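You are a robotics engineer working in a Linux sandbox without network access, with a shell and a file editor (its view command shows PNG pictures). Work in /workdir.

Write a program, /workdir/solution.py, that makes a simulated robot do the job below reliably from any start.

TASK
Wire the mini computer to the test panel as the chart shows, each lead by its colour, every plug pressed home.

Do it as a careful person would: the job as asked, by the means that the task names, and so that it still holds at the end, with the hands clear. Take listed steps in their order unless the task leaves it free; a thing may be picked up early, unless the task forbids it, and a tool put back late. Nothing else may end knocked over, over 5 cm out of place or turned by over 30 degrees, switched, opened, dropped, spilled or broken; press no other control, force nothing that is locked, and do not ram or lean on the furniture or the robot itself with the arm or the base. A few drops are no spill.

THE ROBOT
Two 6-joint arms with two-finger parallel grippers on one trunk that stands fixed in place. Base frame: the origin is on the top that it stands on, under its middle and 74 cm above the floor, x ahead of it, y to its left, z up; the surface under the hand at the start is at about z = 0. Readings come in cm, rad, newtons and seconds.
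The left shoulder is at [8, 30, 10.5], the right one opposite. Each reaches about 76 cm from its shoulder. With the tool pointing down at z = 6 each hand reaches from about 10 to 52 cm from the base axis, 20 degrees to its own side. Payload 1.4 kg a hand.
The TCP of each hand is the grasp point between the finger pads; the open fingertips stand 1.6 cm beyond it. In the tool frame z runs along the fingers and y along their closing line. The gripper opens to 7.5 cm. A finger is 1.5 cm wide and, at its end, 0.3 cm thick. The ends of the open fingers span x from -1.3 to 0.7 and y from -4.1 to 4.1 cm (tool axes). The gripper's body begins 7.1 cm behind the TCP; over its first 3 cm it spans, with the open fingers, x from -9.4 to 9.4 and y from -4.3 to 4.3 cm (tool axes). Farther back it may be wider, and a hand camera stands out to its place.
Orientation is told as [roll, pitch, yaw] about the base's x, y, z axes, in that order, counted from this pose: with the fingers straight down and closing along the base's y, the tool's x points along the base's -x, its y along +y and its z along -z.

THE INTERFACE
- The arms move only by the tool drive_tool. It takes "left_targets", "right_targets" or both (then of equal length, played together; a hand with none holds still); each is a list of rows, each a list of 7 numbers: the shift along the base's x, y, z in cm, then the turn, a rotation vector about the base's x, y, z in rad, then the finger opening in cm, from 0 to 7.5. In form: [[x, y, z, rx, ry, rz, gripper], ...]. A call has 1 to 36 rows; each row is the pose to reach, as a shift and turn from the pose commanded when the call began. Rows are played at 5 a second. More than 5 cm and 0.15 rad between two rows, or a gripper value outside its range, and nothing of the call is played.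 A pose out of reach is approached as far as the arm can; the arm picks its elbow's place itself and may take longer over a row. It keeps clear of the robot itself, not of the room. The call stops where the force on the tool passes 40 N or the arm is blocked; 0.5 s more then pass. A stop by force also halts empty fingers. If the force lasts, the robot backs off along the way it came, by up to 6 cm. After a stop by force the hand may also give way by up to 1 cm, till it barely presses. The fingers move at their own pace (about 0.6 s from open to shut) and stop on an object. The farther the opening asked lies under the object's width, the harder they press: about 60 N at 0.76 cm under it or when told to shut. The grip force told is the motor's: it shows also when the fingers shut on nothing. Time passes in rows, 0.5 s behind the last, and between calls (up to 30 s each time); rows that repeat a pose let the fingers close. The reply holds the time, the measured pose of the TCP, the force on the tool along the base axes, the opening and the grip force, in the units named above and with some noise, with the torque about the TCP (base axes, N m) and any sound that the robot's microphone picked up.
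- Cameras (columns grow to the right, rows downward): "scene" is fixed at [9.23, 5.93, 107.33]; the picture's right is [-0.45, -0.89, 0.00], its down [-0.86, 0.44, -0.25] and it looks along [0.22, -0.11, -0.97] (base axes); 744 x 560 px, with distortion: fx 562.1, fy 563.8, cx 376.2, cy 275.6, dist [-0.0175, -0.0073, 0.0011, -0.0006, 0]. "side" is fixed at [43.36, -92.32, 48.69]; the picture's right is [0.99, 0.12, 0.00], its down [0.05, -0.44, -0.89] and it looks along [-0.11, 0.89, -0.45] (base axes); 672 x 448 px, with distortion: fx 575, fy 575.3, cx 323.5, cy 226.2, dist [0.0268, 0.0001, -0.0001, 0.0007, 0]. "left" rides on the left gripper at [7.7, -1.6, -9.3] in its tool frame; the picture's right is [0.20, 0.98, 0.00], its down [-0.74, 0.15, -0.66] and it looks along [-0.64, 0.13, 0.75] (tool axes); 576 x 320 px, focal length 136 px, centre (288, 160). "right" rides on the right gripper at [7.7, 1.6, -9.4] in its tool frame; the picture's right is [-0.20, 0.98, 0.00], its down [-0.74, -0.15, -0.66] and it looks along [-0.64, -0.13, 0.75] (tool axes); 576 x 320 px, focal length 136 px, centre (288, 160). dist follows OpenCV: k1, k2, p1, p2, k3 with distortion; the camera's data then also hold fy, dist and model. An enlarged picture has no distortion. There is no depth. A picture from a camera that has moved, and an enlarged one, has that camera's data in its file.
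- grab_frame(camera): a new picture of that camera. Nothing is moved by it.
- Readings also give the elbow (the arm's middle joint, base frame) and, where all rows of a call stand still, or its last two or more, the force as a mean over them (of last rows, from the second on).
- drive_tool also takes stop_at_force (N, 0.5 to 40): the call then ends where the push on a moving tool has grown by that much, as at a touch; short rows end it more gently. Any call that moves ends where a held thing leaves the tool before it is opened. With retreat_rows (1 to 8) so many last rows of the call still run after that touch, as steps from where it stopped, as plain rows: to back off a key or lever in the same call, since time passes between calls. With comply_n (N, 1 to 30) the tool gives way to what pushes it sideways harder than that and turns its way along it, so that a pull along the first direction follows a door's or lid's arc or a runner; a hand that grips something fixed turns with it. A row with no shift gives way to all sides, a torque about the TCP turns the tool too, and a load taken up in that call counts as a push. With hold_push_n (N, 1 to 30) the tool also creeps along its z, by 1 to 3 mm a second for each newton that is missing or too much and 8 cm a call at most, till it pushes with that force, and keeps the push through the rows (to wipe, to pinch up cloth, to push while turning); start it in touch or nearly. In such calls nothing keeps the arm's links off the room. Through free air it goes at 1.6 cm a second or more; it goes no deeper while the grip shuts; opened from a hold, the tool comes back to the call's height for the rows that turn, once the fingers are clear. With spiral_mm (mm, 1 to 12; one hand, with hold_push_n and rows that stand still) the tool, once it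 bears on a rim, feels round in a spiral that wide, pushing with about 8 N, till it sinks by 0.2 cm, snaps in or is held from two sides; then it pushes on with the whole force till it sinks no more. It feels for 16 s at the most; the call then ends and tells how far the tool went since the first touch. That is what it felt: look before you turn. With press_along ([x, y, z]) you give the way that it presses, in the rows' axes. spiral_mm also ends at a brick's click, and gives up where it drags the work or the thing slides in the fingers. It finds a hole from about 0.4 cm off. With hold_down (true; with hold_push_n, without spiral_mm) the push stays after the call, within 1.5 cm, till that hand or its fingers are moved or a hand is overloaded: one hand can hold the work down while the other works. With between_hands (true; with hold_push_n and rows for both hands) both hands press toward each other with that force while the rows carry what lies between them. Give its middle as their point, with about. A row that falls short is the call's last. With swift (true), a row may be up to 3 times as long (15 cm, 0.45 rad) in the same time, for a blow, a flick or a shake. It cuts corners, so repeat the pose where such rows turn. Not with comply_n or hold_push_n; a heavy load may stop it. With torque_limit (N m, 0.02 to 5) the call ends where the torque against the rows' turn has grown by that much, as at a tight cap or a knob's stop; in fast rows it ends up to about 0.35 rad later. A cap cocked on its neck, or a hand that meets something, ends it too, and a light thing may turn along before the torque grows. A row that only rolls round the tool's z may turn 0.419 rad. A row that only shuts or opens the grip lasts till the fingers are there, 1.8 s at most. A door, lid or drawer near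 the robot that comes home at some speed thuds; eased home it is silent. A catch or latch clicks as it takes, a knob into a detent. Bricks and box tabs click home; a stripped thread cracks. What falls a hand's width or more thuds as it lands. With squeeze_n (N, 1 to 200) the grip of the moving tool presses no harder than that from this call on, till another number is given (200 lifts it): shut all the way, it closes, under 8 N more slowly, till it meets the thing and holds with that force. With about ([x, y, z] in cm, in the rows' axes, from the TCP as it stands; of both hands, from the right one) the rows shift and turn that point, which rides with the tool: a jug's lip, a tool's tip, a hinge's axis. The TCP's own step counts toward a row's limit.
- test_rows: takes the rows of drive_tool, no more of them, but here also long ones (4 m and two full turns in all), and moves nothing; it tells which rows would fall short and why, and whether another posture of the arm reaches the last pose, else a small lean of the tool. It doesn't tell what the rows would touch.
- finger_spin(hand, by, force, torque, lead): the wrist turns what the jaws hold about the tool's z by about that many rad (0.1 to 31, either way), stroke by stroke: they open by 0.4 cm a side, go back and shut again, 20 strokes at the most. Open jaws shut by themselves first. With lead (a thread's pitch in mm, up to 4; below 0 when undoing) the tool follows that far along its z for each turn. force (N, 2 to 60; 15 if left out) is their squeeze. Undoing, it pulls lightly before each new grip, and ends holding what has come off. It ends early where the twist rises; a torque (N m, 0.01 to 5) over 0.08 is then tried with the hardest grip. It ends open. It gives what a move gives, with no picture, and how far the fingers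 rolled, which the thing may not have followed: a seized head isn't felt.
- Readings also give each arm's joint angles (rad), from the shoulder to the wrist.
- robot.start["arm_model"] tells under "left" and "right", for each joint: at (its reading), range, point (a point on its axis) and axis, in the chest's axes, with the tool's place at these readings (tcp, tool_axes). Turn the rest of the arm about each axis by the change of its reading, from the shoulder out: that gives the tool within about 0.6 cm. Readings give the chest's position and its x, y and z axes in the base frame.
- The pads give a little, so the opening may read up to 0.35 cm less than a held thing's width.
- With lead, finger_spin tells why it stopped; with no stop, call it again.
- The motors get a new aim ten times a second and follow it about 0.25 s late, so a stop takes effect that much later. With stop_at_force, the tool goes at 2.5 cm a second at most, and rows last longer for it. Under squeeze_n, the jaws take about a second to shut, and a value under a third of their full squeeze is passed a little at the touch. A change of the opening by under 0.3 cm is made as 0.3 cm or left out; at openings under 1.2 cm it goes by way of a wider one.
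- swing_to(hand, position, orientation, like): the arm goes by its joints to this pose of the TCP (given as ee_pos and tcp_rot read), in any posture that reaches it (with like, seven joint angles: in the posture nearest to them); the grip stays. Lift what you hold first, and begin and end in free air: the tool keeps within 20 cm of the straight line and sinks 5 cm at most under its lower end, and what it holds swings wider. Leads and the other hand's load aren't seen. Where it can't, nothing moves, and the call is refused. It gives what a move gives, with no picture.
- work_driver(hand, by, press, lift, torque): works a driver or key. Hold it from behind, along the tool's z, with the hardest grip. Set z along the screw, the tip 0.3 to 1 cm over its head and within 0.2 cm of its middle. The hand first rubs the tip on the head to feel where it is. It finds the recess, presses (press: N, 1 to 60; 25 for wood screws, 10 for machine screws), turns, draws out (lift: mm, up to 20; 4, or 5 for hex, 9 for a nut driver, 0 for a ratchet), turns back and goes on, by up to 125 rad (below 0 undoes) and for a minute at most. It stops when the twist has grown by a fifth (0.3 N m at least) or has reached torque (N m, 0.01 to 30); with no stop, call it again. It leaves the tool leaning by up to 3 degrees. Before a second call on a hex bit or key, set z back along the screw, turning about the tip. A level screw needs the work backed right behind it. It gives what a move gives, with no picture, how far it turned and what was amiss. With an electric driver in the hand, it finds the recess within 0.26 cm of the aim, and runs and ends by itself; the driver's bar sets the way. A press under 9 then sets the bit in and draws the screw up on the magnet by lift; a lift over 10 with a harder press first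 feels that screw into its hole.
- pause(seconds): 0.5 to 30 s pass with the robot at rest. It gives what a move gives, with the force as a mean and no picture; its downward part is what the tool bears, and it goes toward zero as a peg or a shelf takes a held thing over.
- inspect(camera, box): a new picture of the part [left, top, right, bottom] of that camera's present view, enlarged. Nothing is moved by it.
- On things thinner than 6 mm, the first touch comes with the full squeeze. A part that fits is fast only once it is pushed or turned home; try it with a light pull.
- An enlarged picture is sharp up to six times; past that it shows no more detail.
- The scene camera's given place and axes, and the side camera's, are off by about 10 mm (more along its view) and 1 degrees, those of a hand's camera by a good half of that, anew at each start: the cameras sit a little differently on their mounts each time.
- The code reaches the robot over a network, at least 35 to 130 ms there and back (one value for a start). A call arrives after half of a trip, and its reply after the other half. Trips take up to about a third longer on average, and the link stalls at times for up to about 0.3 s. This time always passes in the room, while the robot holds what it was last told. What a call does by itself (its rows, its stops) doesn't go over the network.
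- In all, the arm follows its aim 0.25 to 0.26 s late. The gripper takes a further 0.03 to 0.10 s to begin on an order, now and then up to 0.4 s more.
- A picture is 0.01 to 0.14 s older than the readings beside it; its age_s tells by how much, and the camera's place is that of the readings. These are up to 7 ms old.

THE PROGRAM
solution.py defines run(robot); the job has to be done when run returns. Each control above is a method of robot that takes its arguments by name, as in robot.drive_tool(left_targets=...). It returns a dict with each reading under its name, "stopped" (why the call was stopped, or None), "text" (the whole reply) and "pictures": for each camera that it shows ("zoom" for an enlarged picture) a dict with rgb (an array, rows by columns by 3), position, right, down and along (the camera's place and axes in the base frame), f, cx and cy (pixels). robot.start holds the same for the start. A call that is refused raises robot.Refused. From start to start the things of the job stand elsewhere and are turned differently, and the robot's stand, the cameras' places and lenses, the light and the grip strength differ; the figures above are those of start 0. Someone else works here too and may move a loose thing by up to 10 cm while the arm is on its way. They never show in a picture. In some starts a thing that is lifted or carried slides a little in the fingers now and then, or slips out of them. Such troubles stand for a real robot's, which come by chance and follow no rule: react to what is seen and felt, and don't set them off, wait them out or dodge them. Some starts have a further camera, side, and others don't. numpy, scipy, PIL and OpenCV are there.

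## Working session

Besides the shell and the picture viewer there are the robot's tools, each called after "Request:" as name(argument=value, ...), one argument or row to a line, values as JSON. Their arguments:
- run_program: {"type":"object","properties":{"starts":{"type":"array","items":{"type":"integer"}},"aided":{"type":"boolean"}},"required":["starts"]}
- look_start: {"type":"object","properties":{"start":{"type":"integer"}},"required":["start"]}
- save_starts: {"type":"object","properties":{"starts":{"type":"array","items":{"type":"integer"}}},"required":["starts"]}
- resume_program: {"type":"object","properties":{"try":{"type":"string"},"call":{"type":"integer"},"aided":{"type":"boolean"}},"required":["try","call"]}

Start 0 reads:
t: 0.0
left_ee_pos: [39.74, 29.38, 11.4]
left_tcp_rot: [-0.012, 0.012, 0.004]
left_force: [-0.1, 0.2, 0.4]
left_torque: [-0.05, -0.03, 0.0]
left_finger_gap: 7.51
left_gripper_force: 0.1
left_joint angles: [0.01, 0.44, 0.0, 1.333, 1.382, 1.559, 0.012]
left_elbow: [19.19, 29.9, 34.38]
right_ee_pos: [20.52, -51.77, 12.19]
right_tcp_rot: [0.002, 0.014, -0.012]
right_force: [-0.1, -0.1, -0.8]
right_torque: [0.05, 0.04, 0.03]
right_finger_gap: 7.51
right_gripper_force: 0.1
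right_joint angles: [-0.852, 0.073, 0.0, 1.765, 1.314, 1.581, -0.838]
right_elbow: [8.6, -32.9, 36.79]
chest position: [0.01, 0.01, 10.51]
chest axes: [[1.0, 0.0, 0.0], [0.0, 1.0, 0.0], [0.0, 0.0, 1.0]]
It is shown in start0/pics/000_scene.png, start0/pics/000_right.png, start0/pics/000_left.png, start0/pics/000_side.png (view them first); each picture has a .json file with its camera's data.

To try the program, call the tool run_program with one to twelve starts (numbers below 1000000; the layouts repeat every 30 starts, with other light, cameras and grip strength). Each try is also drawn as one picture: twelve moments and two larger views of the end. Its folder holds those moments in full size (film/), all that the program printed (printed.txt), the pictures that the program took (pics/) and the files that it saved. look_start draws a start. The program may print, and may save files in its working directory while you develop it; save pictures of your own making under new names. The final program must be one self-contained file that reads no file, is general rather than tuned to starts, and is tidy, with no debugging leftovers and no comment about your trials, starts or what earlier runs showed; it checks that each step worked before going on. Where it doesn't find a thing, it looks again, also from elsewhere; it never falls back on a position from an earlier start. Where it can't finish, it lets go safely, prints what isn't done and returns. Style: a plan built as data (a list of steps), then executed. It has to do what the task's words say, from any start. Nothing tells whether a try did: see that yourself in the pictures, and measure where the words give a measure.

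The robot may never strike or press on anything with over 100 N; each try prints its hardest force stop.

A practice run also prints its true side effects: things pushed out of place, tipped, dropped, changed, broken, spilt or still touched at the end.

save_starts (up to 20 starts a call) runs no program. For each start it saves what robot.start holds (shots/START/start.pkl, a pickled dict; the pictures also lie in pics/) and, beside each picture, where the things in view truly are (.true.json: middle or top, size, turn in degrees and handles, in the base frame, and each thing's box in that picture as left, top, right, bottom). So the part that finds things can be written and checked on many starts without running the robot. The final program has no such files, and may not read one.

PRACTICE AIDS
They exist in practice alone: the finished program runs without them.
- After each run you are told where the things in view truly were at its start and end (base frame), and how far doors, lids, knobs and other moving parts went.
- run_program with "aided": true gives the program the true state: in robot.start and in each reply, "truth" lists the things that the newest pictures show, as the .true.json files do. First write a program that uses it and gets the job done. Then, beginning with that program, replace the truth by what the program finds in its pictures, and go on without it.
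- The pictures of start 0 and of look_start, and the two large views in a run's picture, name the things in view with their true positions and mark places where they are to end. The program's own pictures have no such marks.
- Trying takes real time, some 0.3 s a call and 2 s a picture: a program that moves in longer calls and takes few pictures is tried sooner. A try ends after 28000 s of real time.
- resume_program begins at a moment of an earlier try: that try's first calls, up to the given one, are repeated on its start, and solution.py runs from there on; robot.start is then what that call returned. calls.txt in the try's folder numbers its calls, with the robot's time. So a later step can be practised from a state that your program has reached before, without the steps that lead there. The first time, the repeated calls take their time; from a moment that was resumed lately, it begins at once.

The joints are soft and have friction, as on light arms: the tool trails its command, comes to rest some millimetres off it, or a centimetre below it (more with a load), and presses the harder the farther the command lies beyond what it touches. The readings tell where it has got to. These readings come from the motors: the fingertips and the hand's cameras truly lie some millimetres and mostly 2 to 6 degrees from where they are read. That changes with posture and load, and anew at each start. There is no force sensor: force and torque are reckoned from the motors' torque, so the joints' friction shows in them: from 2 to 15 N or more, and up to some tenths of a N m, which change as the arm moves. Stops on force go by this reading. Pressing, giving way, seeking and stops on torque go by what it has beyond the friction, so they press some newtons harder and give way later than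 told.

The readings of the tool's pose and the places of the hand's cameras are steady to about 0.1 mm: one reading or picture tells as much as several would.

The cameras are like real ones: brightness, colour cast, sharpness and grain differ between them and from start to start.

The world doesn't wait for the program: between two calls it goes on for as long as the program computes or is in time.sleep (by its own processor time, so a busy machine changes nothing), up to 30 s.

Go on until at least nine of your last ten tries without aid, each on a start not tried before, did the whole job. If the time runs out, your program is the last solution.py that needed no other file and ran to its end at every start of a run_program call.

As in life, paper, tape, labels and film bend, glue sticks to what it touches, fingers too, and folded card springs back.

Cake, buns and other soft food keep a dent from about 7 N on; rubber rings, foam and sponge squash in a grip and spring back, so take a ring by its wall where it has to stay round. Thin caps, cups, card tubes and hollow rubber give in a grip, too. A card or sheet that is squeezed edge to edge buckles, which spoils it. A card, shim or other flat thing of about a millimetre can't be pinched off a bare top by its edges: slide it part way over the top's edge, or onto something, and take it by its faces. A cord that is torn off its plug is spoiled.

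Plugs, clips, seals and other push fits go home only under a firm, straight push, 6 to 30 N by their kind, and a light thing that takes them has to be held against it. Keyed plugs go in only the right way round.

```bash
cd /workdir; ls -laR . | head -60; cat start0/pics/*.json; nproc; free -g; python3 -V; pip list 2>/dev/null
```

```text
.:
total 16
drwxr-xr-x  4 agent agent 4096 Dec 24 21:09 .
drwxr-xr-x 22 root  root  4096 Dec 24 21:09 ..
drwxr-xr-x  2 agent agent 4096 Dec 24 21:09 pics
drwxr-xr-x  3 agent agent 4096 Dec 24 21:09 start0

./pics:
total 8
drwxr-xr-x 2 agent agent 4096 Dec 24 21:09 .
drwxr-xr-x 4 agent agent 4096 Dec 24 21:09 ..

./start0:
total 12
drwxr-xr-x 3 agent agent 4096 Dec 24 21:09 .
drwxr-xr-x 4 agent agent 4096 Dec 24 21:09 ..
drwxr-xr-x 2 agent agent 4096 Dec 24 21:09 pics

./start0/pics:
total 1644
drwxr-xr-x 2 agent agent   4096 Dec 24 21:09 .
drwxr-xr-x 3 agent agent   4096 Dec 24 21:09 ..
-rw-r--r-- 1 agent agent    196 Jan  1  1970 000_left.json
-rw-r--r-- 1 agent agent 216466 Jan  1  1970 000_left.png
-rw-r--r-- 1 agent agent    196 Jan  1  1970 000_right.json
-rw-r--r-- 1 agent agent 238546 Jan  1  1970 000_right.png
-rw-r--r-- 1 agent agent    275 Jan  1  1970 000_scene.json
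-rw-r--r-- 1 agent agent 694455 Jan  1  1970 000_scene.png
-rw-r--r-- 1 agent agent    271 Jan  1  1970 000_side.json
-rw-r--r-- 1 agent agent 503228 Jan  1  1970 000_side.png
{"position": [32.02, 27.85, 20.73], "right": [-0.2043, 0.9789, -0.0096], "down": [0.7474, 0.1623, 0.6443], "along": [0.6322, 0.1245, -0.7648], "f": 135.6, "cx": 288.0, "cy": 160.0, "age_s": 0.023}{"position": [12.97, -50.03, 21.62], "right": [0.2167, 0.9762, -0.002], "down": [0.7462, -0.1644, 0.6452], "along": [0.6295, -0.1413, -0.764], "f": 135.6, "cx": 288.0, "cy": 160.0, "age_s": 0.042}{"position": [9.23, 5.93, 107.33], "right": [-0.4529, -0.8916, 0.0], "down": [-0.8632, 0.4384, -0.2504], "along": [0.2232, -0.1134, -0.9681], "f": 562.1, "cx": 376.2, "cy": 275.6, "fy": 563.8, "dist": [-0.0175, -0.0073, 0.0011, -0.0006, 0], "model": "radial", "age_s": 0.032}{"position": [43.36, -92.32, 48.69], "right": [0.9927, 0.1206, 0.0], "down": [0.0539, -0.4437, -0.8945], "along": [-0.1079, 0.888, -0.447], "f": 575.0, "cx": 323.5, "cy": 226.2, "fy": 575.3, "dist": [0.0268, 0.0001, -0.0001, 0.0007, 0], "model": "radial", "age_s": 0.043}2
               total        used        free      shared  buff/cache   available
Mem:               3           0           3           0           0           3
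Swap:              0           0           0
Python 3.13.15
```

View /workdir/start0/pics/000_scene.png

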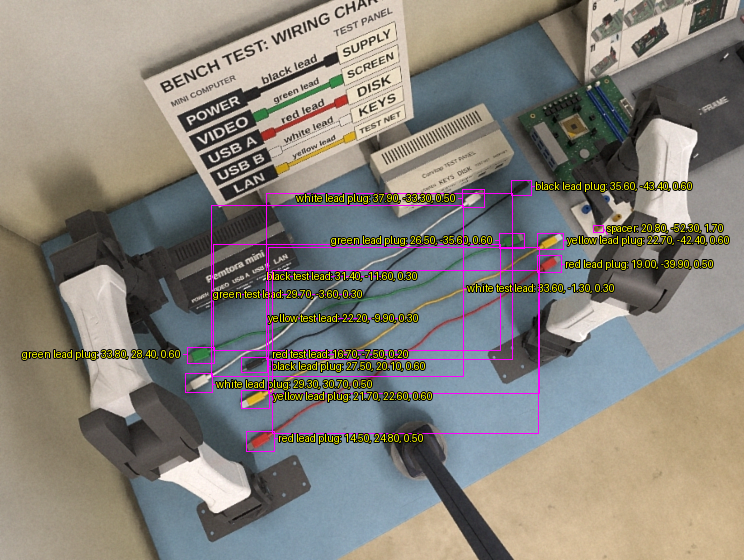

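View /workdir/start0/pics/000_right.png

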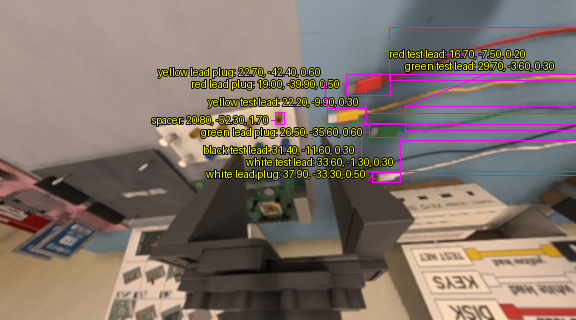

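View /workdir/start0/pics/000_left.png

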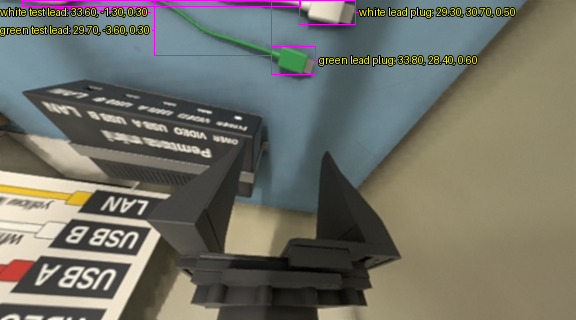

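View /workdir/start0/pics/000_side.png

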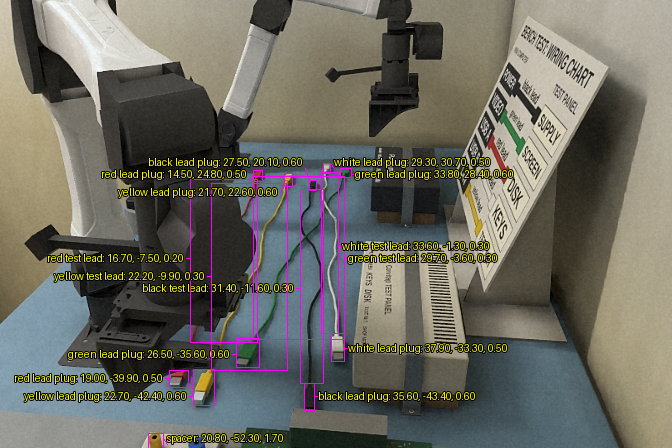

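Request:
save_starts(
  starts=[0,1,2,3,4,5,6,7,8,9,10,11,12,13,14,15,16,17,18,19],
)

```text
shots/0: start.pkl, pics/000_scene.true.json, pics/000_right.true.json, pics/000_left.true.json, pics/000_side.true.json
shots/1: start.pkl, pics/000_scene.true.json, pics/000_right.true.json, pics/000_left.true.json, pics/000_side.true.json
shots/2: start.pkl, pics/000_scene.true.json, pics/000_right.true.json, pics/000_left.true.json, pics/000_side.true.json
shots/3: start.pkl, pics/000_scene.true.json, pics/000_right.true.json, pics/000_left.true.json, pics/000_side.true.json
shots/4: start.pkl, pics/000_scene.true.json, pics/000_right.true.json, pics/000_left.true.json, pics/000_side.true.json
shots/5: start.pkl, pics/000_scene.true.json, pics/000_right.true.json, pics/000_left.true.json, pics/000_side.true.json
shots/6: start.pkl, pics/000_scene.true.json, pics/000_right.true.json, pics/000_left.true.json, pics/000_side.true.json
shots/7: start.pkl, pics/000_scene.true.json, pics/000_right.true.json, pics/000_left.true.json, pics/000_side.true.json
shots/8: start.pkl, pics/000_scene.true.json, pics/000_right.true.json, pics/000_left.true.json, pics/000_side.true.json
shots/9: start.pkl, pics/000_scene.true.json, pics/000_right.true.json, pics/000_left.true.json, pics/000_side.true.json
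shots/10: start.pkl, pics/000_scene.true.json, pics/000_right.true.json, pics/000_left.true.json, pics/000_side.true.json
shots/11: start.pkl, pics/000_scene.true.json, pics/000_right.true.json, pics/000_left.true.json, pics/000_side.true.json
shots/12: start.pkl, pics/000_scene.true.json, pics/000_right.true.json, pics/000_left.true.json, pics/000_side.true.json
shots/13: start.pkl, pics/000_scene.true.json, pics/000_right.true.json, pics/000_left.true.json, pics/000_side.true.json
shots/14: start.pkl, pics/000_scene.true.json, pics/000_right.true.json, pics/000_left.true.json, pics/000_side.true.json
shots/15: start.pkl, pics/000_scene.true.json, pics/000_right.true.json, pics/000_left.true.json, pics/000_side.true.json
shots/16: start.pkl, pics/000_scene.true.json, pics/000_right.true.json, pics/000_left.true.json, pics/000_side.true.json
shots/17: start.pkl, pics/000_scene.true.json, pics/000_right.true.json, pics/000_left.true.json, pics/000_side.true.json
shots/18: start.pkl, pics/000_scene.true.json, pics/000_right.true.json, pics/000_left.true.json, pics/000_side.true.json
shots/19: start.pkl, pics/000_scene.true.json, pics/000_right.true.json, pics/000_left.true.json, pics/000_side.true.json
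```

Request:
save_starts(
  starts=[20,21,22,23,24,25,26,27,28,29],
)

```text
shots/20: start.pkl, pics/000_scene.true.json, pics/000_right.true.json, pics/000_left.true.json, pics/000_side.true.json
shots/21: start.pkl, pics/000_scene.true.json, pics/000_right.true.json, pics/000_left.true.json, pics/000_side.true.json
shots/22: start.pkl, pics/000_scene.true.json, pics/000_right.true.json, pics/000_left.true.json, pics/000_side.true.json
shots/23: start.pkl, pics/000_scene.true.json, pics/000_right.true.json, pics/000_left.true.json, pics/000_side.true.json
shots/24: start.pkl, pics/000_scene.true.json, pics/000_right.true.json, pics/000_left.true.json, pics/000_side.true.json
shots/25: start.pkl, pics/000_scene.true.json, pics/000_right.true.json, pics/000_left.true.json, pics/000_side.true.json
shots/26: start.pkl, pics/000_scene.true.json, pics/000_right.true.json, pics/000_left.true.json, pics/000_side.true.json
shots/27: start.pkl, pics/000_scene.true.json, pics/000_right.true.json, pics/000_left.true.json, pics/000_side.true.json
shots/28: start.pkl, pics/000_scene.true.json, pics/000_right.true.json, pics/000_left.true.json, pics/000_side.true.json
shots/29: start.pkl, pics/000_scene.true.json, pics/000_right.true.json, pics/000_left.true.json, pics/000_side.true.json
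```

```bash
cd /workdir; mkdir -p v; cat > mont.py <<'E'
import sys, cv2, numpy as np
def mont(ims, cols, scale=1.0, labels=None):
    ims=[cv2.imread(i) if isinstance(i,str) else i for i in ims]
    h=max(i.shape[0] for i in ims); w=max(i.shape[1] for i in ims)
    rows=(len(ims)+cols-1)//cols
    out=np.zeros((rows*h,cols*w,3),np.uint8)
    for k,i in enumerate(ims):
        if i.ndim==2: i=cv2.cvtColor(i,cv2.COLOR_GRAY2BGR)
        i=np.ascontiguousarray(i)
        if labels: cv2.putText(i,str(labels[k]),(3,14),0,0.5,(0,0,255),2)
        out[k//cols*h:k//cols*h+i.shape[0],k%cols*w:k%cols*w+i.shape[1]]=i
    if scale!=1: out=cv2.resize(out,None,fx=scale,fy=scale,interpolation=cv2.INTER_AREA if scale<1 else cv2.INTER_CUBIC)
    return out
if __name__=='__main__':
    cv2.imwrite(sys.argv[1],mont(sys.argv[4:],int(sys.argv[2]),float(sys.argv[3])))
E
python3 mont.py v/a.png 3 0.9 shots/{1,2,3,4,5,6}/pics/000_scene.png
python3 -c "
import pickle
s=pickle.load(open('shots/0/start.pkl','rb'))
for k,v in s.items():
    if k!='pictures': print(k,':',v)
print({k:list(v) for k,v in s['pictures'].items()})
"
```

```text
stopped : None
text : t: 0.0
left_ee_pos: [39.74, 29.38, 11.4]
left_tcp_rot: [-0.012, 0.012, 0.004]
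left_force: [-0.1, 0.2, 0.4]
left_torque: [-0.05, -0.03, 0.0]
left_finger_gap: 7.51
left_gripper_force: 0.1
left_joint angles: [0.01, 0.44, 0.0, 1.333, 1.382, 1.559, 0.012]
left_elbow: [19.19, 29.9, 34.38]
right_ee_pos: [20.52, -51.77, 12.19]
right_tcp_rot: [0.002, 0.014, -0.012]
right_force: [-0.1, -0.1, -0.8]
right_torque: [0.05, 0.04, 0.03]
right_finger_gap: 7.51
right_gripper_force: 0.1
right_joint angles: [-0.852, 0.073, 0.0, 1.765, 1.314, 1.581, -0.838]
right_elbow: [8.6, -32.9, 36.79]
chest position: [0.01, 0.01, 10.51]
chest axes: [[1.0, 0.0, 0.0], [0.0, 1.0, 0.0], [0.0, 0.0, 1.0]]
t : 0.0
left_ee_pos : [39.74, 29.38, 11.4]
left_tcp_rot : [-0.012, 0.012, 0.004]
left_force : [-0.1, 0.2, 0.4]
left_torque : [-0.05, -0.03, 0.0]
left_finger_gap : 7.51
left_gripper_force : 0.1
left_joint angles : [0.01, 0.44, 0.0, 1.333, 1.382, 1.559, 0.012]
left_elbow : [19.19, 29.9, 34.38]
right_ee_pos : [20.52, -51.77, 12.19]
right_tcp_rot : [0.002, 0.014, -0.012]
right_force : [-0.1, -0.1, -0.8]
right_torque : [0.05, 0.04, 0.03]
right_finger_gap : 7.51
right_gripper_force : 0.1
right_joint angles : [-0.852, 0.073, 0.0, 1.765, 1.314, 1.581, -0.838]
right_elbow : [8.6, -32.9, 36.79]
chest position : [0.01, 0.01, 10.51]
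chest axes : [[1.0, 0.0, 0.0], [0.0, 1.0, 0.0], [0.0, 0.0, 1.0]]
arm_model : {'left': {'at': [0.0103, 0.4393, 0.0, 1.33308, 1.38195, 1.5584, 0.01292], 'range': [[-2.58309, 3.01942], [-1.53589, 2.05949], [0.0, 0.0], [0.03491, 3.05433], [-1.53589, 1.53589], [0.03491, 3.10669], [-2.05949, 2.05949]], 'point': [[6.0, 30.0, -4.09], [8.0, 29.98, 0.0], [8.0, 29.98, 0.0], [19.23, 29.86, 23.9], [44.43, 29.6, 24.87], [48.29, 29.57, 17.42], [44.29, 29.57, 13.94]], 'axis': [[0.0, 0.0, -1.0], [0.0102, 0.9999, 0.0], [0.0, 0.0, 0.0], [0.0102, 0.9999, 0.0], [0.0102, 0.9999, 0.0], [0.9999, -0.0102, -0.0127], [0.0128, 0.0122, 0.9998]], 'slides': [False, False, False, False, False, False, False], 'tcp': [39.72, 29.39, 0.9], 'tool_axes': [[-0.9999, -0.0027, 0.0128], [-0.0029, 0.9999, -0.0122], [-0.0128, -0.0122, -0.9998]]}, 'right': {'at': [-0.85137, 0.07278, 0.0, 1.76505, 1.31441, 1.58057, -0.83828], 'range': [[-2.58309, 3.01942], [-1.53589, 2.05949], [0.0, 0.0], [0.03491, 3.05433], [-1.53589, 1.53589], [0.03491, 3.10669], [-2.05949, 2.05949]], 'point': [[6.0, -30.0, -4.09], [7.32, -31.5, 0.0], [7.32, -31.5, 0.0], [8.58, -32.95, 26.33], [25.2, -51.91, 25.66], [27.75, -54.82, 18.22], [25.1, -51.85, 14.73]], 'axis': [[0.0, 0.0, 1.0], [0.7521, 0.659, 0.0], [0.0, 0.0, 0.0], [0.7521, 0.659, 0.0], [0.7521, 0.659, 0.0], [-0.659, 0.7521, 0.0106], [-0.0143, 0.0016, -0.9999]], 'slides': [False, False, False, False, False, False, False], 'tcp': [20.51, -51.77, 1.69], 'tool_axes': [[-0.9998, 0.0129, 0.0143], [0.0129, 0.9999, 0.0014], [-0.0143, 0.0016, -0.9999]]}}
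{'scene': ['position', 'right', 'down', 'along', 'f', 'cx', 'cy', 'fy', 'dist', 'model', 'age_s', 'rgb'], 'right': ['position', 'right', 'down', 'along', 'f', 'cx', 'cy', 'age_s', 'rgb'], 'left': ['position', 'right', 'down', 'along', 'f', 'cx', 'cy', 'age_s', 'rgb'], 'side': ['position', 'right', 'down', 'along', 'f', 'cx', 'cy', 'fy', 'dist', 'model', 'age_s', 'rgb']}
```

View /workdir/v/a.png

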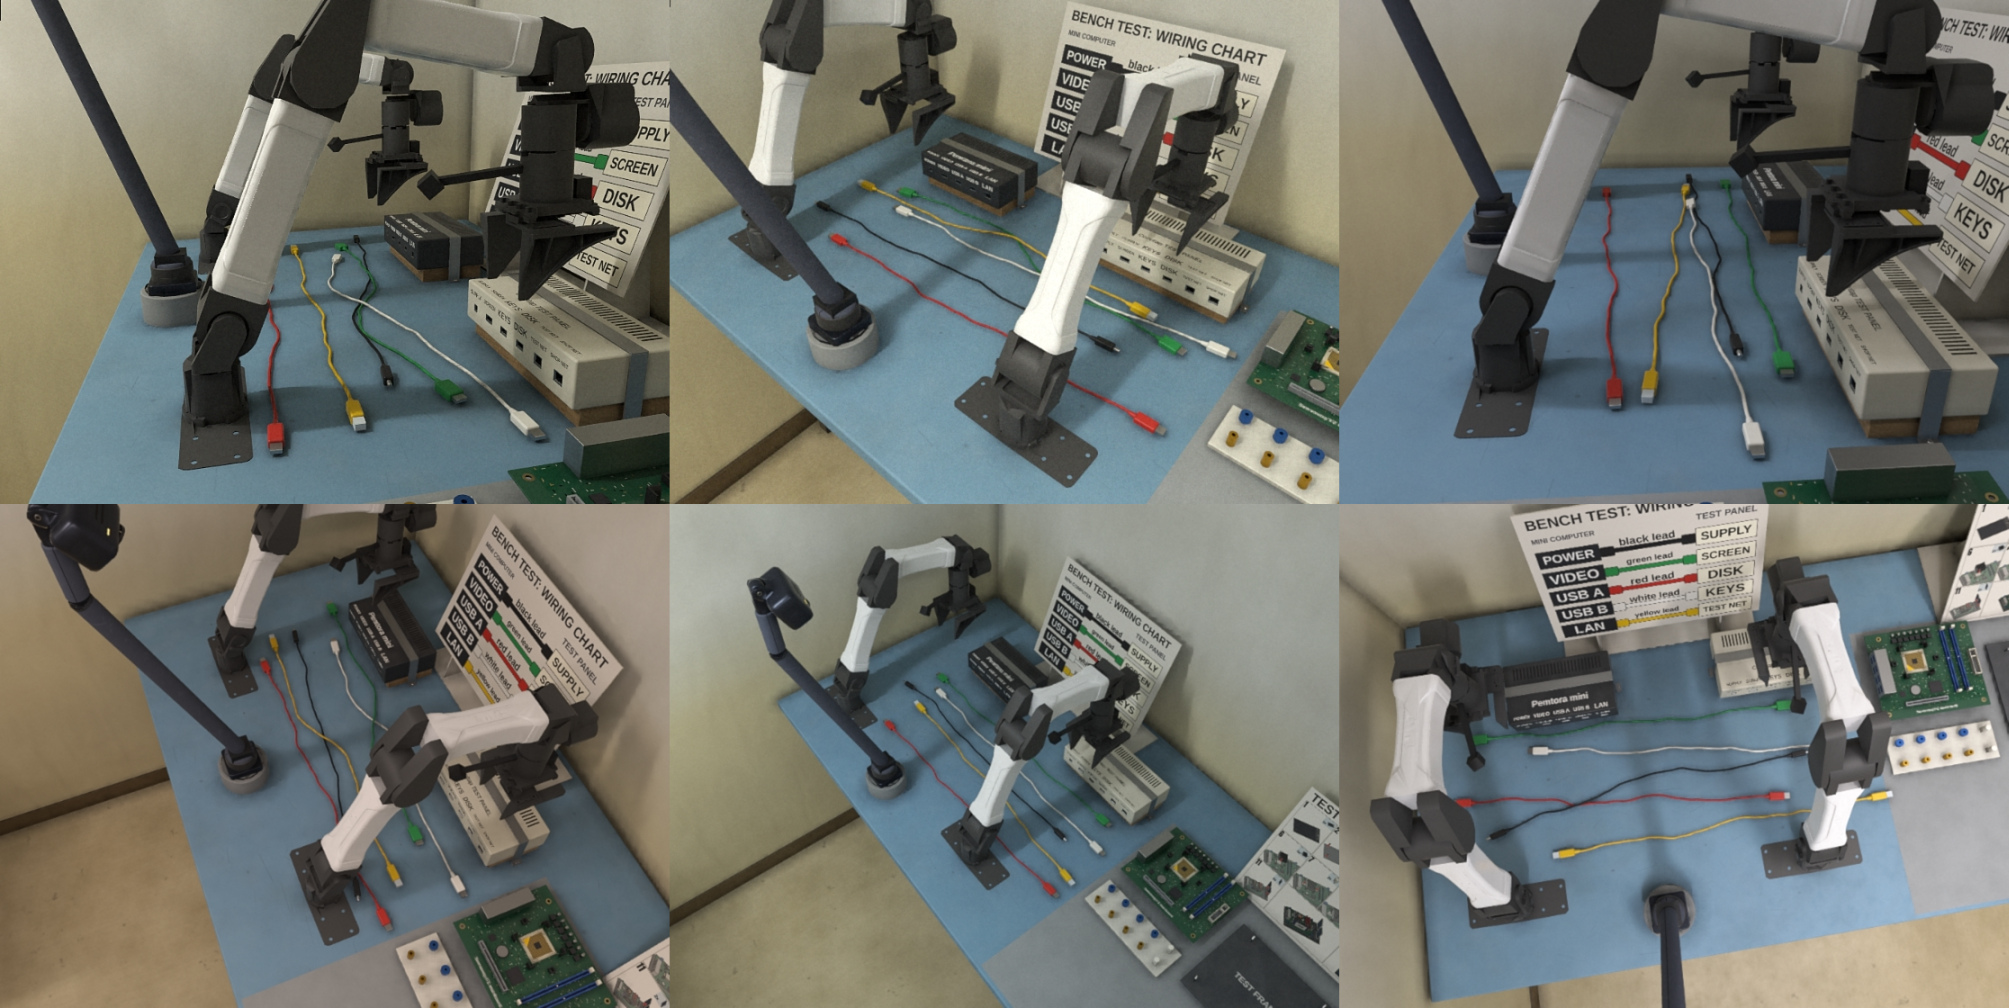

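```bash
cd /workdir; python3 mont.py v/a.png 4 0.68 shots/{7,8,9,10,11,12,13,14,15,16,17,18}/pics/000_scene.png;python3 mont.py v/b.png 4 0.68 shots/{19,20,21,22,23,24,25,26,27,28,29}/pics/000_scene.png
python3 - <<'E'
import json,glob,pickle,numpy as np
names=set()
for s in range(30):
    st=pickle.load(open(f'shots/{s}/start.pkl','rb'))
    th={}
    for f in glob.glob(f'shots/{s}/pics/*.true.json'):
        for t in json.load(open(f))['things']:
            names.add(t['name'])
            if 'plug' in t['name']: th[(t['name'][:1],'L' if t['centre'][1]>0 else 'R')]=(round(t['centre'][0]),round(t['centre'][1]),int(t['yaw']))
    p=st['pictures']['scene']
    print(s,np.round(p['position']).astype(int),int(p['f']),'side' in st['pictures'],' '.join(f"{k[0]}{k[1]}{v[0]},{v[1]},{v[2]}" for k,v in sorted(th.items(),key=lambda kv:kv[0][::-1])))
print(names)
E
```

```text
0 [  9   6 107] 562 True bL28,20,0 gL34,28,-5 rL14,25,4 wL29,31,3 yL22,23,1 bR36,-43,-173 gR26,-36,174 rR19,-40,-176 wR38,-33,-172 yR23,-42,-179
1 [  8 -91  35] 649 True bL37,35,-7 gL32,30,9 rL17,28,-4 wL30,22,-20 yL22,30,-2 bR26,-28,173 gR32,-33,-168 rR12,-37,176 wR37,-41,-176 yR20,-35,178
2 [-31 -59  66] 662 True bL21,34,4 gL35,25,12 rL16,23,1 wL30,21,5 yL32,34,3 bR25,-30,-176 gR32,-38,175 rR17,-42,-179 wR36,-44,-174 yR35,-31,178
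3 [ 20 -90  40] 716 True bL32,38,0 gL39,35,-2 rL15,31,2 wL31,23,-3 yL30,31,-9 bR32,-26,-179 gR36,-30,178 rR18,-34,-178 wR31,-42,180 yR21,-33,172
4 [ -6 -74 119] 740 True bL22,32,-9 gL34,37,-3 rL13,26,1 wL30,25,-10 yL17,32,-5 bR12,-32,166 gR27,-26,178 rR14,-39,-178 wR30,-38,-179 yR19,-32,-179
5 [-41 -97 143] 740 True bL23,26,12 gL33,23,4 rL11,16,3 wL29,18,1 yL21,17,-1 bR26,-38,-178 gR37,-42,-176 rR14,-48,-177 wR30,-47,-179 yR19,-48,177
6 [  9  -4 112] 601 True bL20,32,14 gL41,34,-3 rL28,39,-7 wL36,22,-9 yL14,19,1 bR27,-31,-178 gR37,-30,177 rR19,-25,172 wR26,-42,169 yR15,-46,-179
7 [-39 -67  40] 705 True bL25,31,1 gL38,36,-3 rL19,31,-5 wL39,21,-14 yL32,30,-12 bR26,-34,-179 gR35,-29,177 rR14,-34,175 wR29,-43,173 yR21,-32,-167
8 [  0 -59  85] 574 True bL23,39,-2 gL28,33,3 rL17,43,-4 wL25,26,2 yL19,25,2 bR21,-26,168 gR31,-31,-177 rR13,-22,176 wR28,-39,-178 yR24,-39,-176
9 [  1  -6 109] 625 True bL27,36,0 gL36,21,-5 rL11,22,6 wL38,34,0 yL22,21,2 bR26,-28,180 gR29,-43,175 rR18,-43,-173 wR39,-31,-180 yR24,-44,-178
10 [-32 -68  47] 679 True bL22,37,-3 gL25,34,2 rL18,37,-4 wL32,33,1 yL12,24,4 bR19,-27,177 gR28,-30,-178 rR12,-27,161 wR32,-32,-179 yR17,-40,-170
11 [-35 -73 107] 740 True bL15,18,0 gL34,19,-6 rL12,19,-1 wL38,20,0 yL29,26,3 bR15,-46,180 gR28,-46,174 rR11,-46,179 wR38,-45,180 yR34,-37,-177
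12 [-29 -77  50] 724 True bL43,38,-12 gL33,34,2 rL12,20,3 wL30,22,6 yL28,30,-5 bR31,-25,-180 gR36,-30,171 rR16,-45,-177 wR36,-42,-173 yR22,-35,175
13 [ 13   2 108] 555 True bL23,35,1 gL35,34,1 rL20,32,-7 wL38,25,-1 yL23,24,-14 bR24,-30,-180 gR36,-30,-179 rR17,-33,177 wR38,-40,179 yR22,-41,-179
14 [ 11   0 112] 592 True bL26,25,-7 gL36,35,-16 rL12,18,1 wL38,22,-2 yL23,22,-26 bR19,-40,174 gR36,-29,-179 rR12,-46,-179 wR29,-42,172 yR24,-38,173
15 [  9 -92  40] 711 True bL27,29,-9 gL31,30,6 rL13,21,3 wL37,21,7 yL23,19,-2 bR18,-34,-173 gR38,-34,-173 rR17,-44,-177 wR31,-42,-178 yR20,-45,177
16 [ 13   2 110] 561 True bL13,20,5 gL31,32,4 rL20,33,-8 wL37,18,0 yL24,24,3 bR19,-45,-175 gR38,-32,-174 rR13,-28,-166 wR31,-47,176 yR27,-41,-177
17 [ 11 -92  37] 740 True bL32,38,7 gL29,28,10 rL27,37,-9 wL37,20,-4 yL15,25,5 bR39,-26,-174 gR27,-36,175 rR16,-26,178 wR31,-44,176 yR21,-39,171
18 [ 17 -89  35] 740 True bL25,41,1 gL40,40,-2 rL13,30,2 wL30,27,1 yL23,31,-1 bR27,-24,-179 gR39,-25,178 rR16,-34,-178 wR31,-38,-179 yR22,-34,179
19 [-41 -67  36] 702 True bL34,39,1 gL36,28,9 rL14,27,1 wL28,20,1 yL21,28,4 bR34,-26,-180 gR32,-34,176 rR14,-38,-179 wR29,-45,-179 yR26,-37,-176
20 [ 10 -33 108] 582 True bL14,23,11 gL34,22,1 rL11,14,4 wL39,14,-1 yL35,31,3 bR26,-40,-169 gR35,-43,-178 rR16,-51,-176 wR38,-51,179 yR36,-34,177
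21 [-37 -73  41] 714 True bL26,25,-12 gL32,30,-1 rL23,31,-4 wL35,19,-8 yL21,23,-1 bR13,-38,172 gR33,-34,-180 rR18,-33,174 wR28,-45,174 yR20,-42,177
22 [-30 -65  53] 725 True bL34,25,2 gL32,38,1 rL14,37,0 wL28,27,0 yL22,24,0 bR36,-40,-178 gR33,-27,-179 rR15,-28,-180 wR29,-38,-180 yR22,-40,-180
23 [-22 -75  56] 711 True bL28,32,-5 gL39,33,-8 rL19,36,-1 wL39,19,2 yL23,22,-1 bR24,-32,-177 gR34,-31,173 rR18,-28,179 wR36,-46,171 yR28,-42,-175
24 [  6  16 103] 590 True bL26,31,-1 gL35,24,-1 rL17,21,3 wL29,23,2 yL23,24,-1 bR16,-32,-179 gR34,-41,179 rR18,-44,172 wR31,-42,-178 yR22,-41,179
25 [-38 -67  44] 711 True bL39,36,2 gL34,34,-1 rL14,21,-3 wL38,23,-7 yL22,26,3 bR38,-29,179 gR34,-30,171 rR11,-44,177 wR29,-41,174 yR25,-39,-177
26 [-29 -75  48] 680 True bL32,36,1 gL24,34,1 rL18,38,-4 wL26,23,-3 yL16,20,-7 bR32,-29,-179 gR28,-30,-176 rR12,-24,-170 wR22,-42,177 yR14,-44,178
27 [-36 -74  52] 740 True bL28,32,-3 gL40,35,-4 rL17,23,1 wL36,19,-1 yL23,21,1 bR24,-32,177 gR36,-29,176 rR18,-42,-179 wR35,-45,179 yR24,-44,-179
28 [ 12   7 108] 579 True bL21,31,4 gL37,30,-2 rL16,22,0 wL38,19,-19 yL23,19,5 bR26,-33,-175 gR37,-34,-180 rR16,-43,-180 wR26,-44,172 yR31,-45,-172
29 [-34 -69  48] 698 True bL40,38,-1 gL42,30,-4 rL13,26,-1 wL37,23,-6 yL30,32,-6 bR38,-26,179 gR38,-35,178 rR12,-39,179 wR31,-42,174 yR24,-33,174
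{'white lead plug', 'red test lead', 'black test lead', 'thumb nut', 'wiring chart', 'red lead plug', 'green test lead', 'spacer', 'green lead plug', 'black lead plug', 'yellow lead plug', 'new mainboard', 'yellow test lead', 'white test lead'}
```

View /workdir/v/a.png

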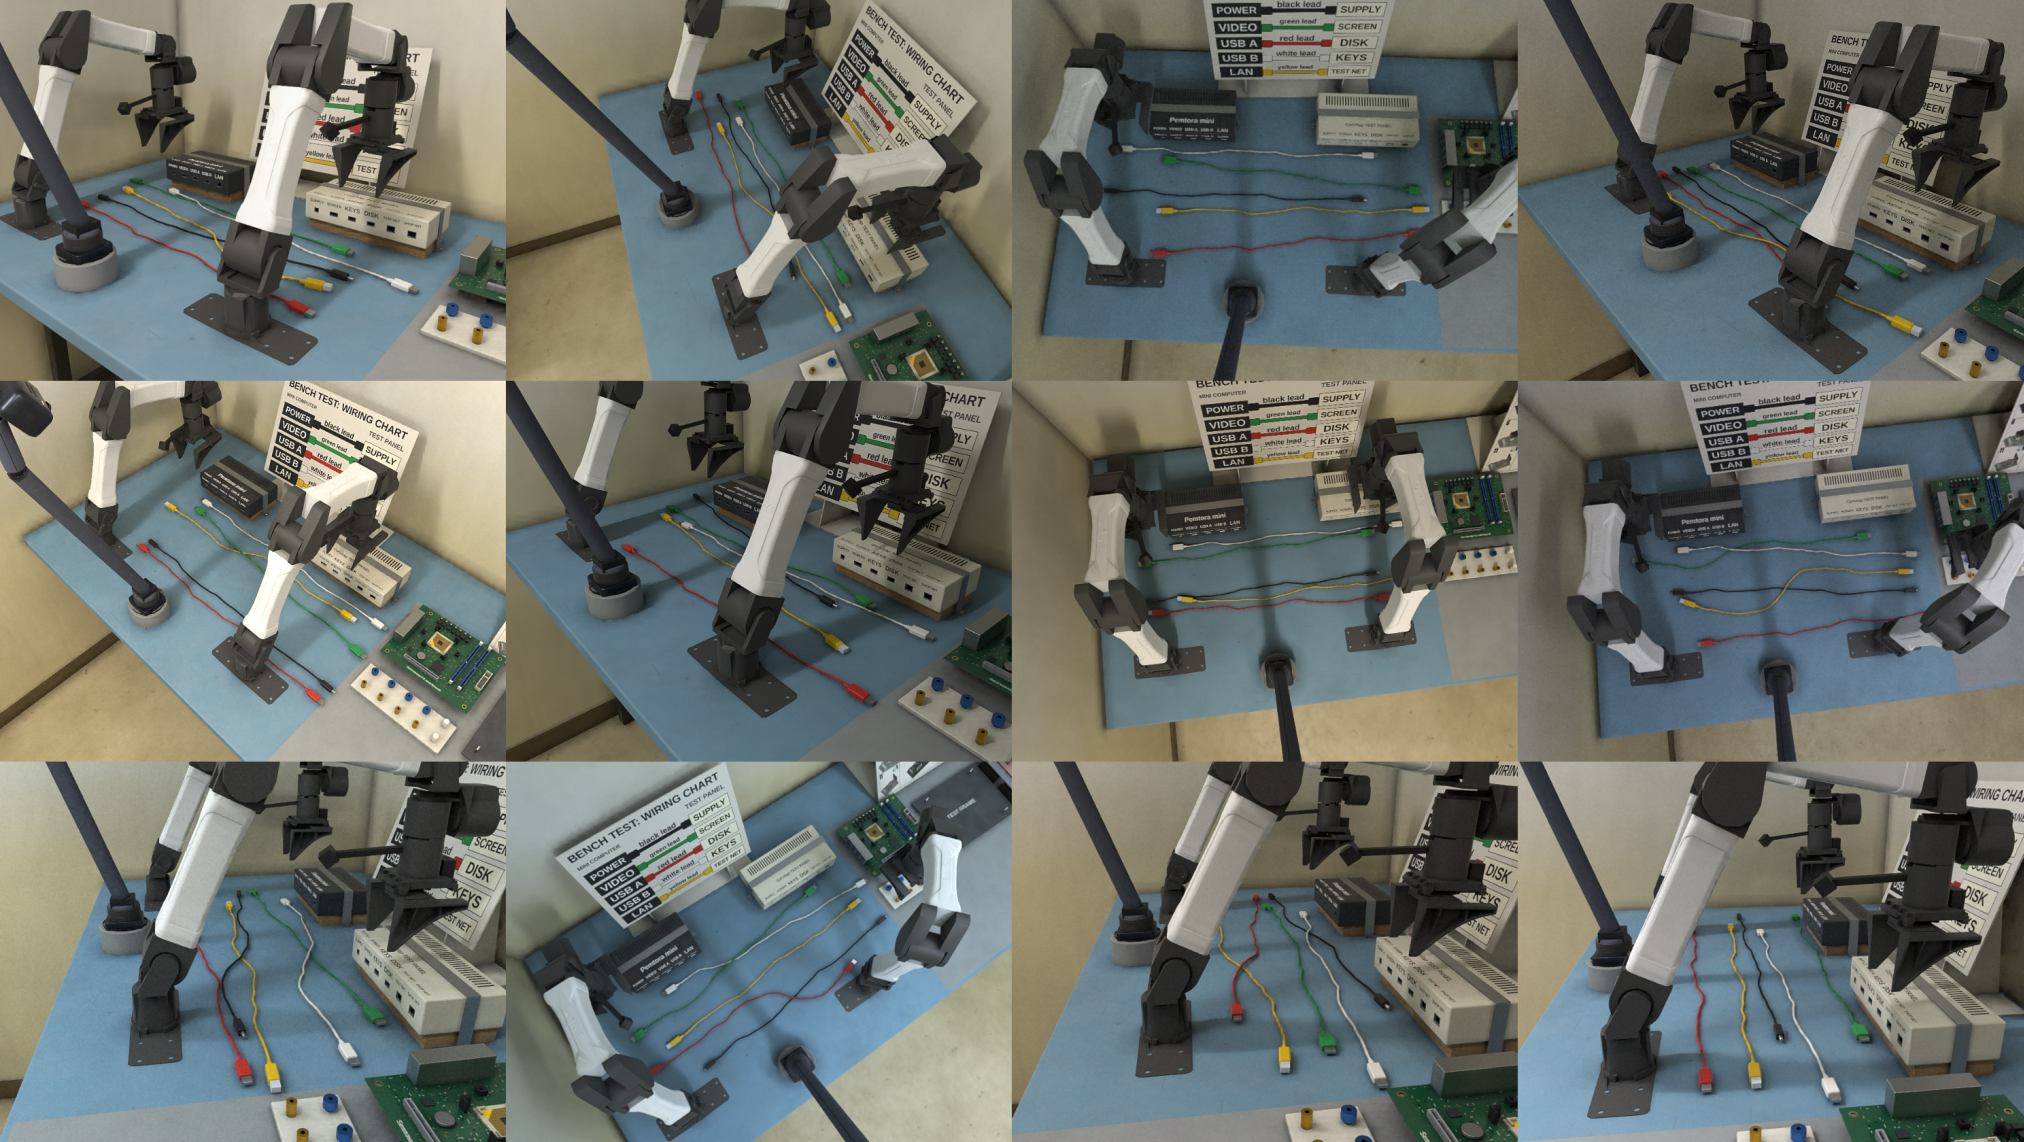

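View /workdir/v/b.png

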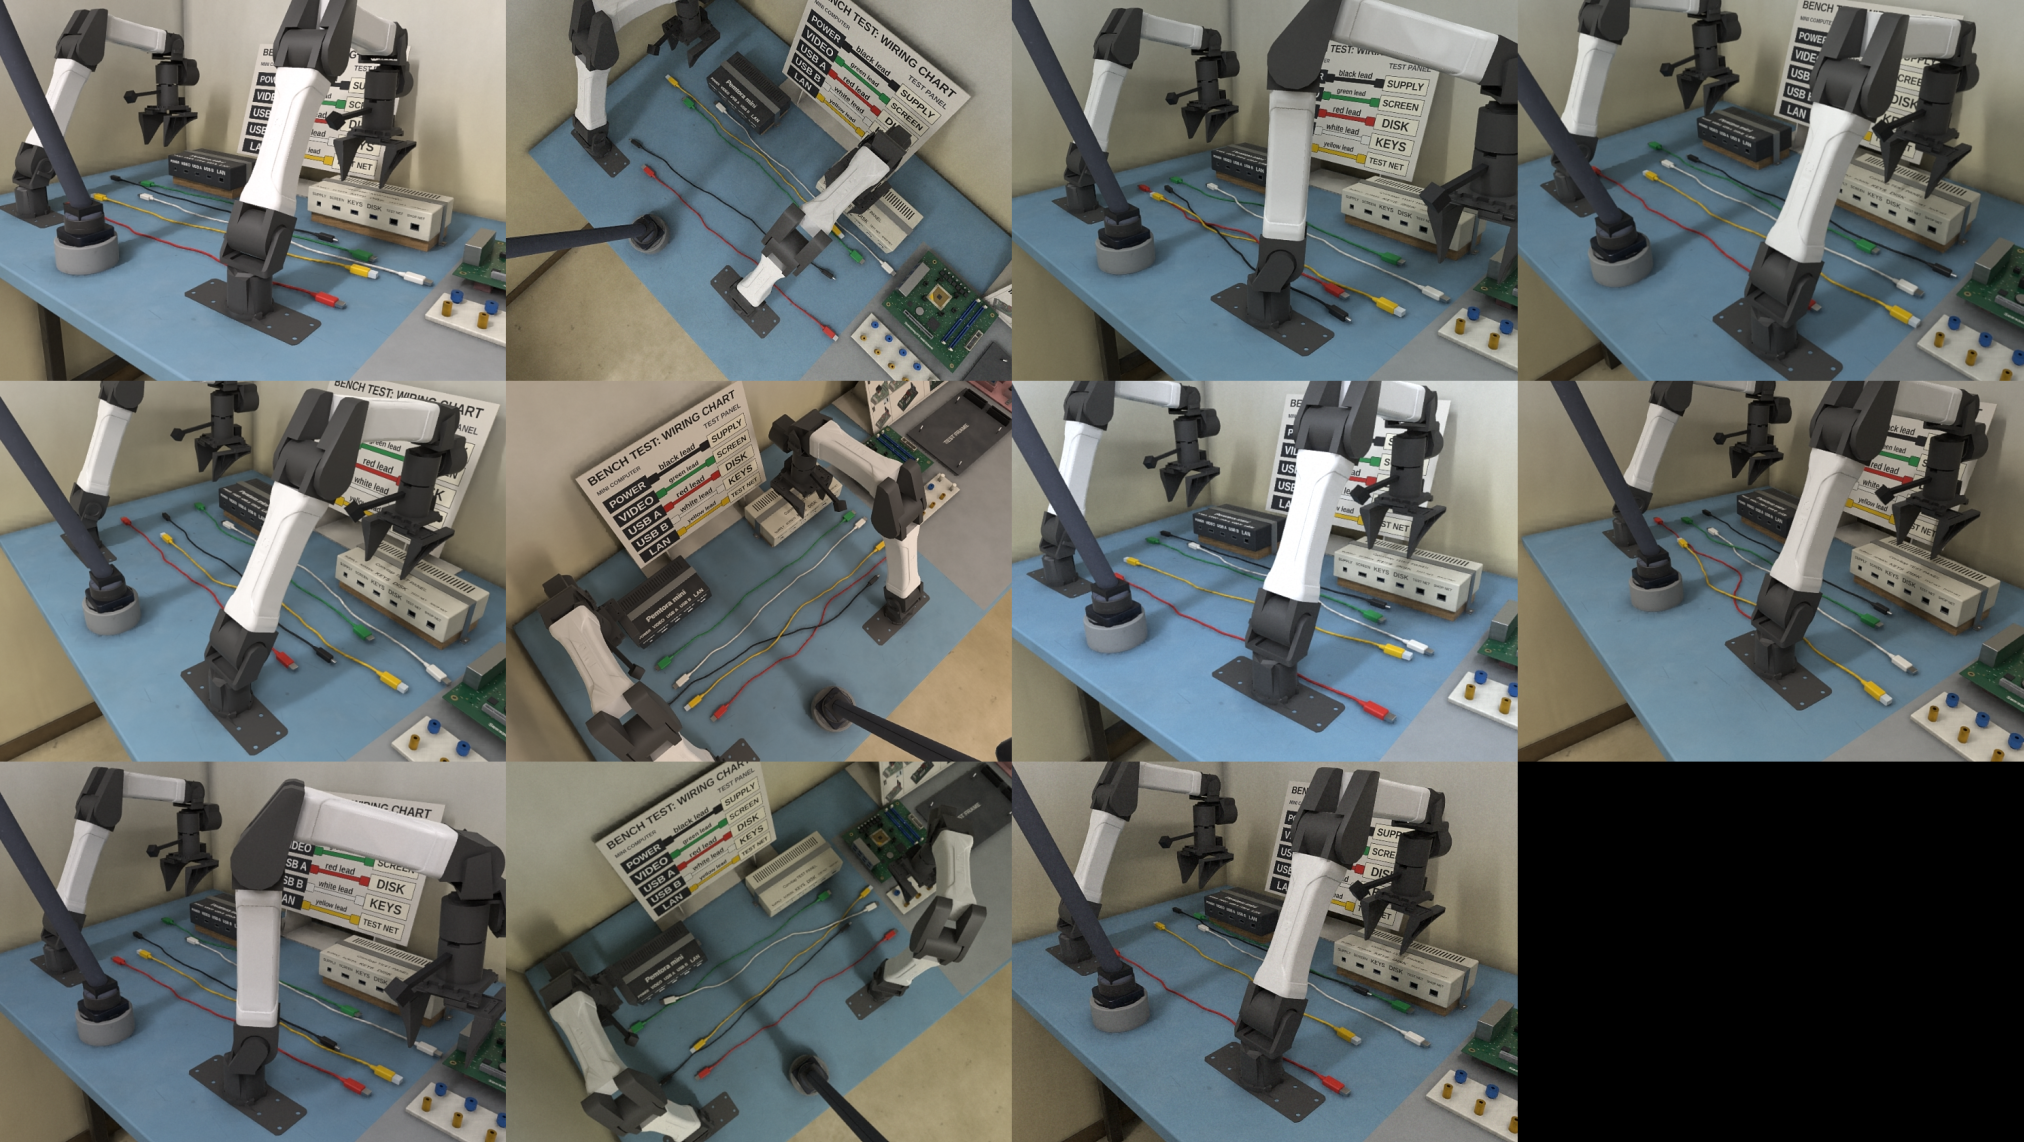

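```bash
cd /workdir; cat > dev.py <<'E'
import numpy as np, pickle, os, time
from scipy.spatial.transform import Rotation as Rot
R0=np.diag([-1.,1,-1])
def rpy(r,p,y): return Rot.from_euler('xyz',[r,p,y]).as_matrix()@R0
def pose(rep,h): return np.array(rep[h+'_ee_pos'],float), rpy(*rep[h+'_tcp_rot'])
def rv(R): return Rot.from_matrix(R).as_rotvec()
def rm(v): return Rot.from_rotvec(v).as_matrix()
class Dev:
    def __init__(s,robot):
        s.r=robot; s.last=robot.start; s.cmd={h:pose(robot.start,h) for h in('left','right')}; s.g={'left':7.5,'right':7.5}; s.log=[]
    def move(s,goals,step=3.,hold=1,**kw):
        n=1
        for h,(p,R,g) in goals.items():
            n=max(n,int(np.ceil(np.linalg.norm(p-s.cmd[h][0])/step)),int(np.ceil(np.linalg.norm(rv(R@s.cmd[h][1].T))/0.12)))
        args={}
        for h,(p,R,g) in goals.items():
            d=np.array(p)-s.cmd[h][0]; w=rv(R@s.cmd[h][1].T)
            args[h+'_targets']=[[*map(float,d*min(1,k/n)),*map(float,w*min(1,k/n)),g] for k in range(1,n+1+hold)]
            s.cmd[h]=(np.array(p,float),R)
        s.last=s.r.drive_tool(**args,**kw)
        for h in goals:
            p,R=pose(s.last,h)
            print(h,'t',s.last['t'],'cmd',np.round(s.cmd[h][0],2),'err',np.round(p-s.cmd[h][0],2),np.round(np.degrees(rv(R@s.cmd[h][1].T)),1),'F',s.last[h+'_force'],'gap',s.last[h+'_finger_gap'],s.last['stopped'])
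        return s.last
    def snap(s,cam,box=None,tag=''):
        r=s.r.grab_frame(camera=cam) if box is None else s.r.inspect(camera=cam,box=[int(b) for b in box])
        s.log.append((tag,cam,box,r,s.last)); return r
    def save(s,name='log.pkl'): pickle.dump(s.log,open(name,'wb'))
E
cat > solution.py <<'E'
import sys,os; sys.path.insert(0,'/workdir')
import numpy as np
from dev import *
def run(robot):
    print(os.getcwd())
    d=Dev(robot); A=np.array
    r=d.move({'left':(A([30,25,14.]),rpy(0,0,0),7.5),'right':(A([30,-28,14.]),rpy(0,0,0),7.5)})
    print(r['text']); print(list(r), list(r['pictures']))
    for h in('left','right'): d.snap(h)
    r=d.move({'left':(A([40,20,5.]),rpy(0,-0.3,0),7.5),'right':(A([40,-24,5.]),rpy(0,-0.3,0),7.5)})
    for h in('left','right'):
        r=d.snap(h)
        r=d.snap(h,[192,80,384,200])
        print(r['text'],list(r),{k:(v if k!='rgb' else v.shape) for k,v in r['pictures']['zoom'].items()})
        r=d.snap(h,[240,110,336,170])
        print({k:(v if k!='rgb' else v.shape) for k,v in r['pictures']['zoom'].items()})
        r=d.snap(h,[0,0,576,320])
        print({k:(v if k!='rgb' else v.shape) for k,v in r['pictures']['zoom'].items()})
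        r=d.snap(h,[0,0,150,150])
        print({k:(v if k!='rgb' else v.shape) for k,v in r['pictures']['zoom'].items()})
    d.save()
E
```

```text
(no output)
```

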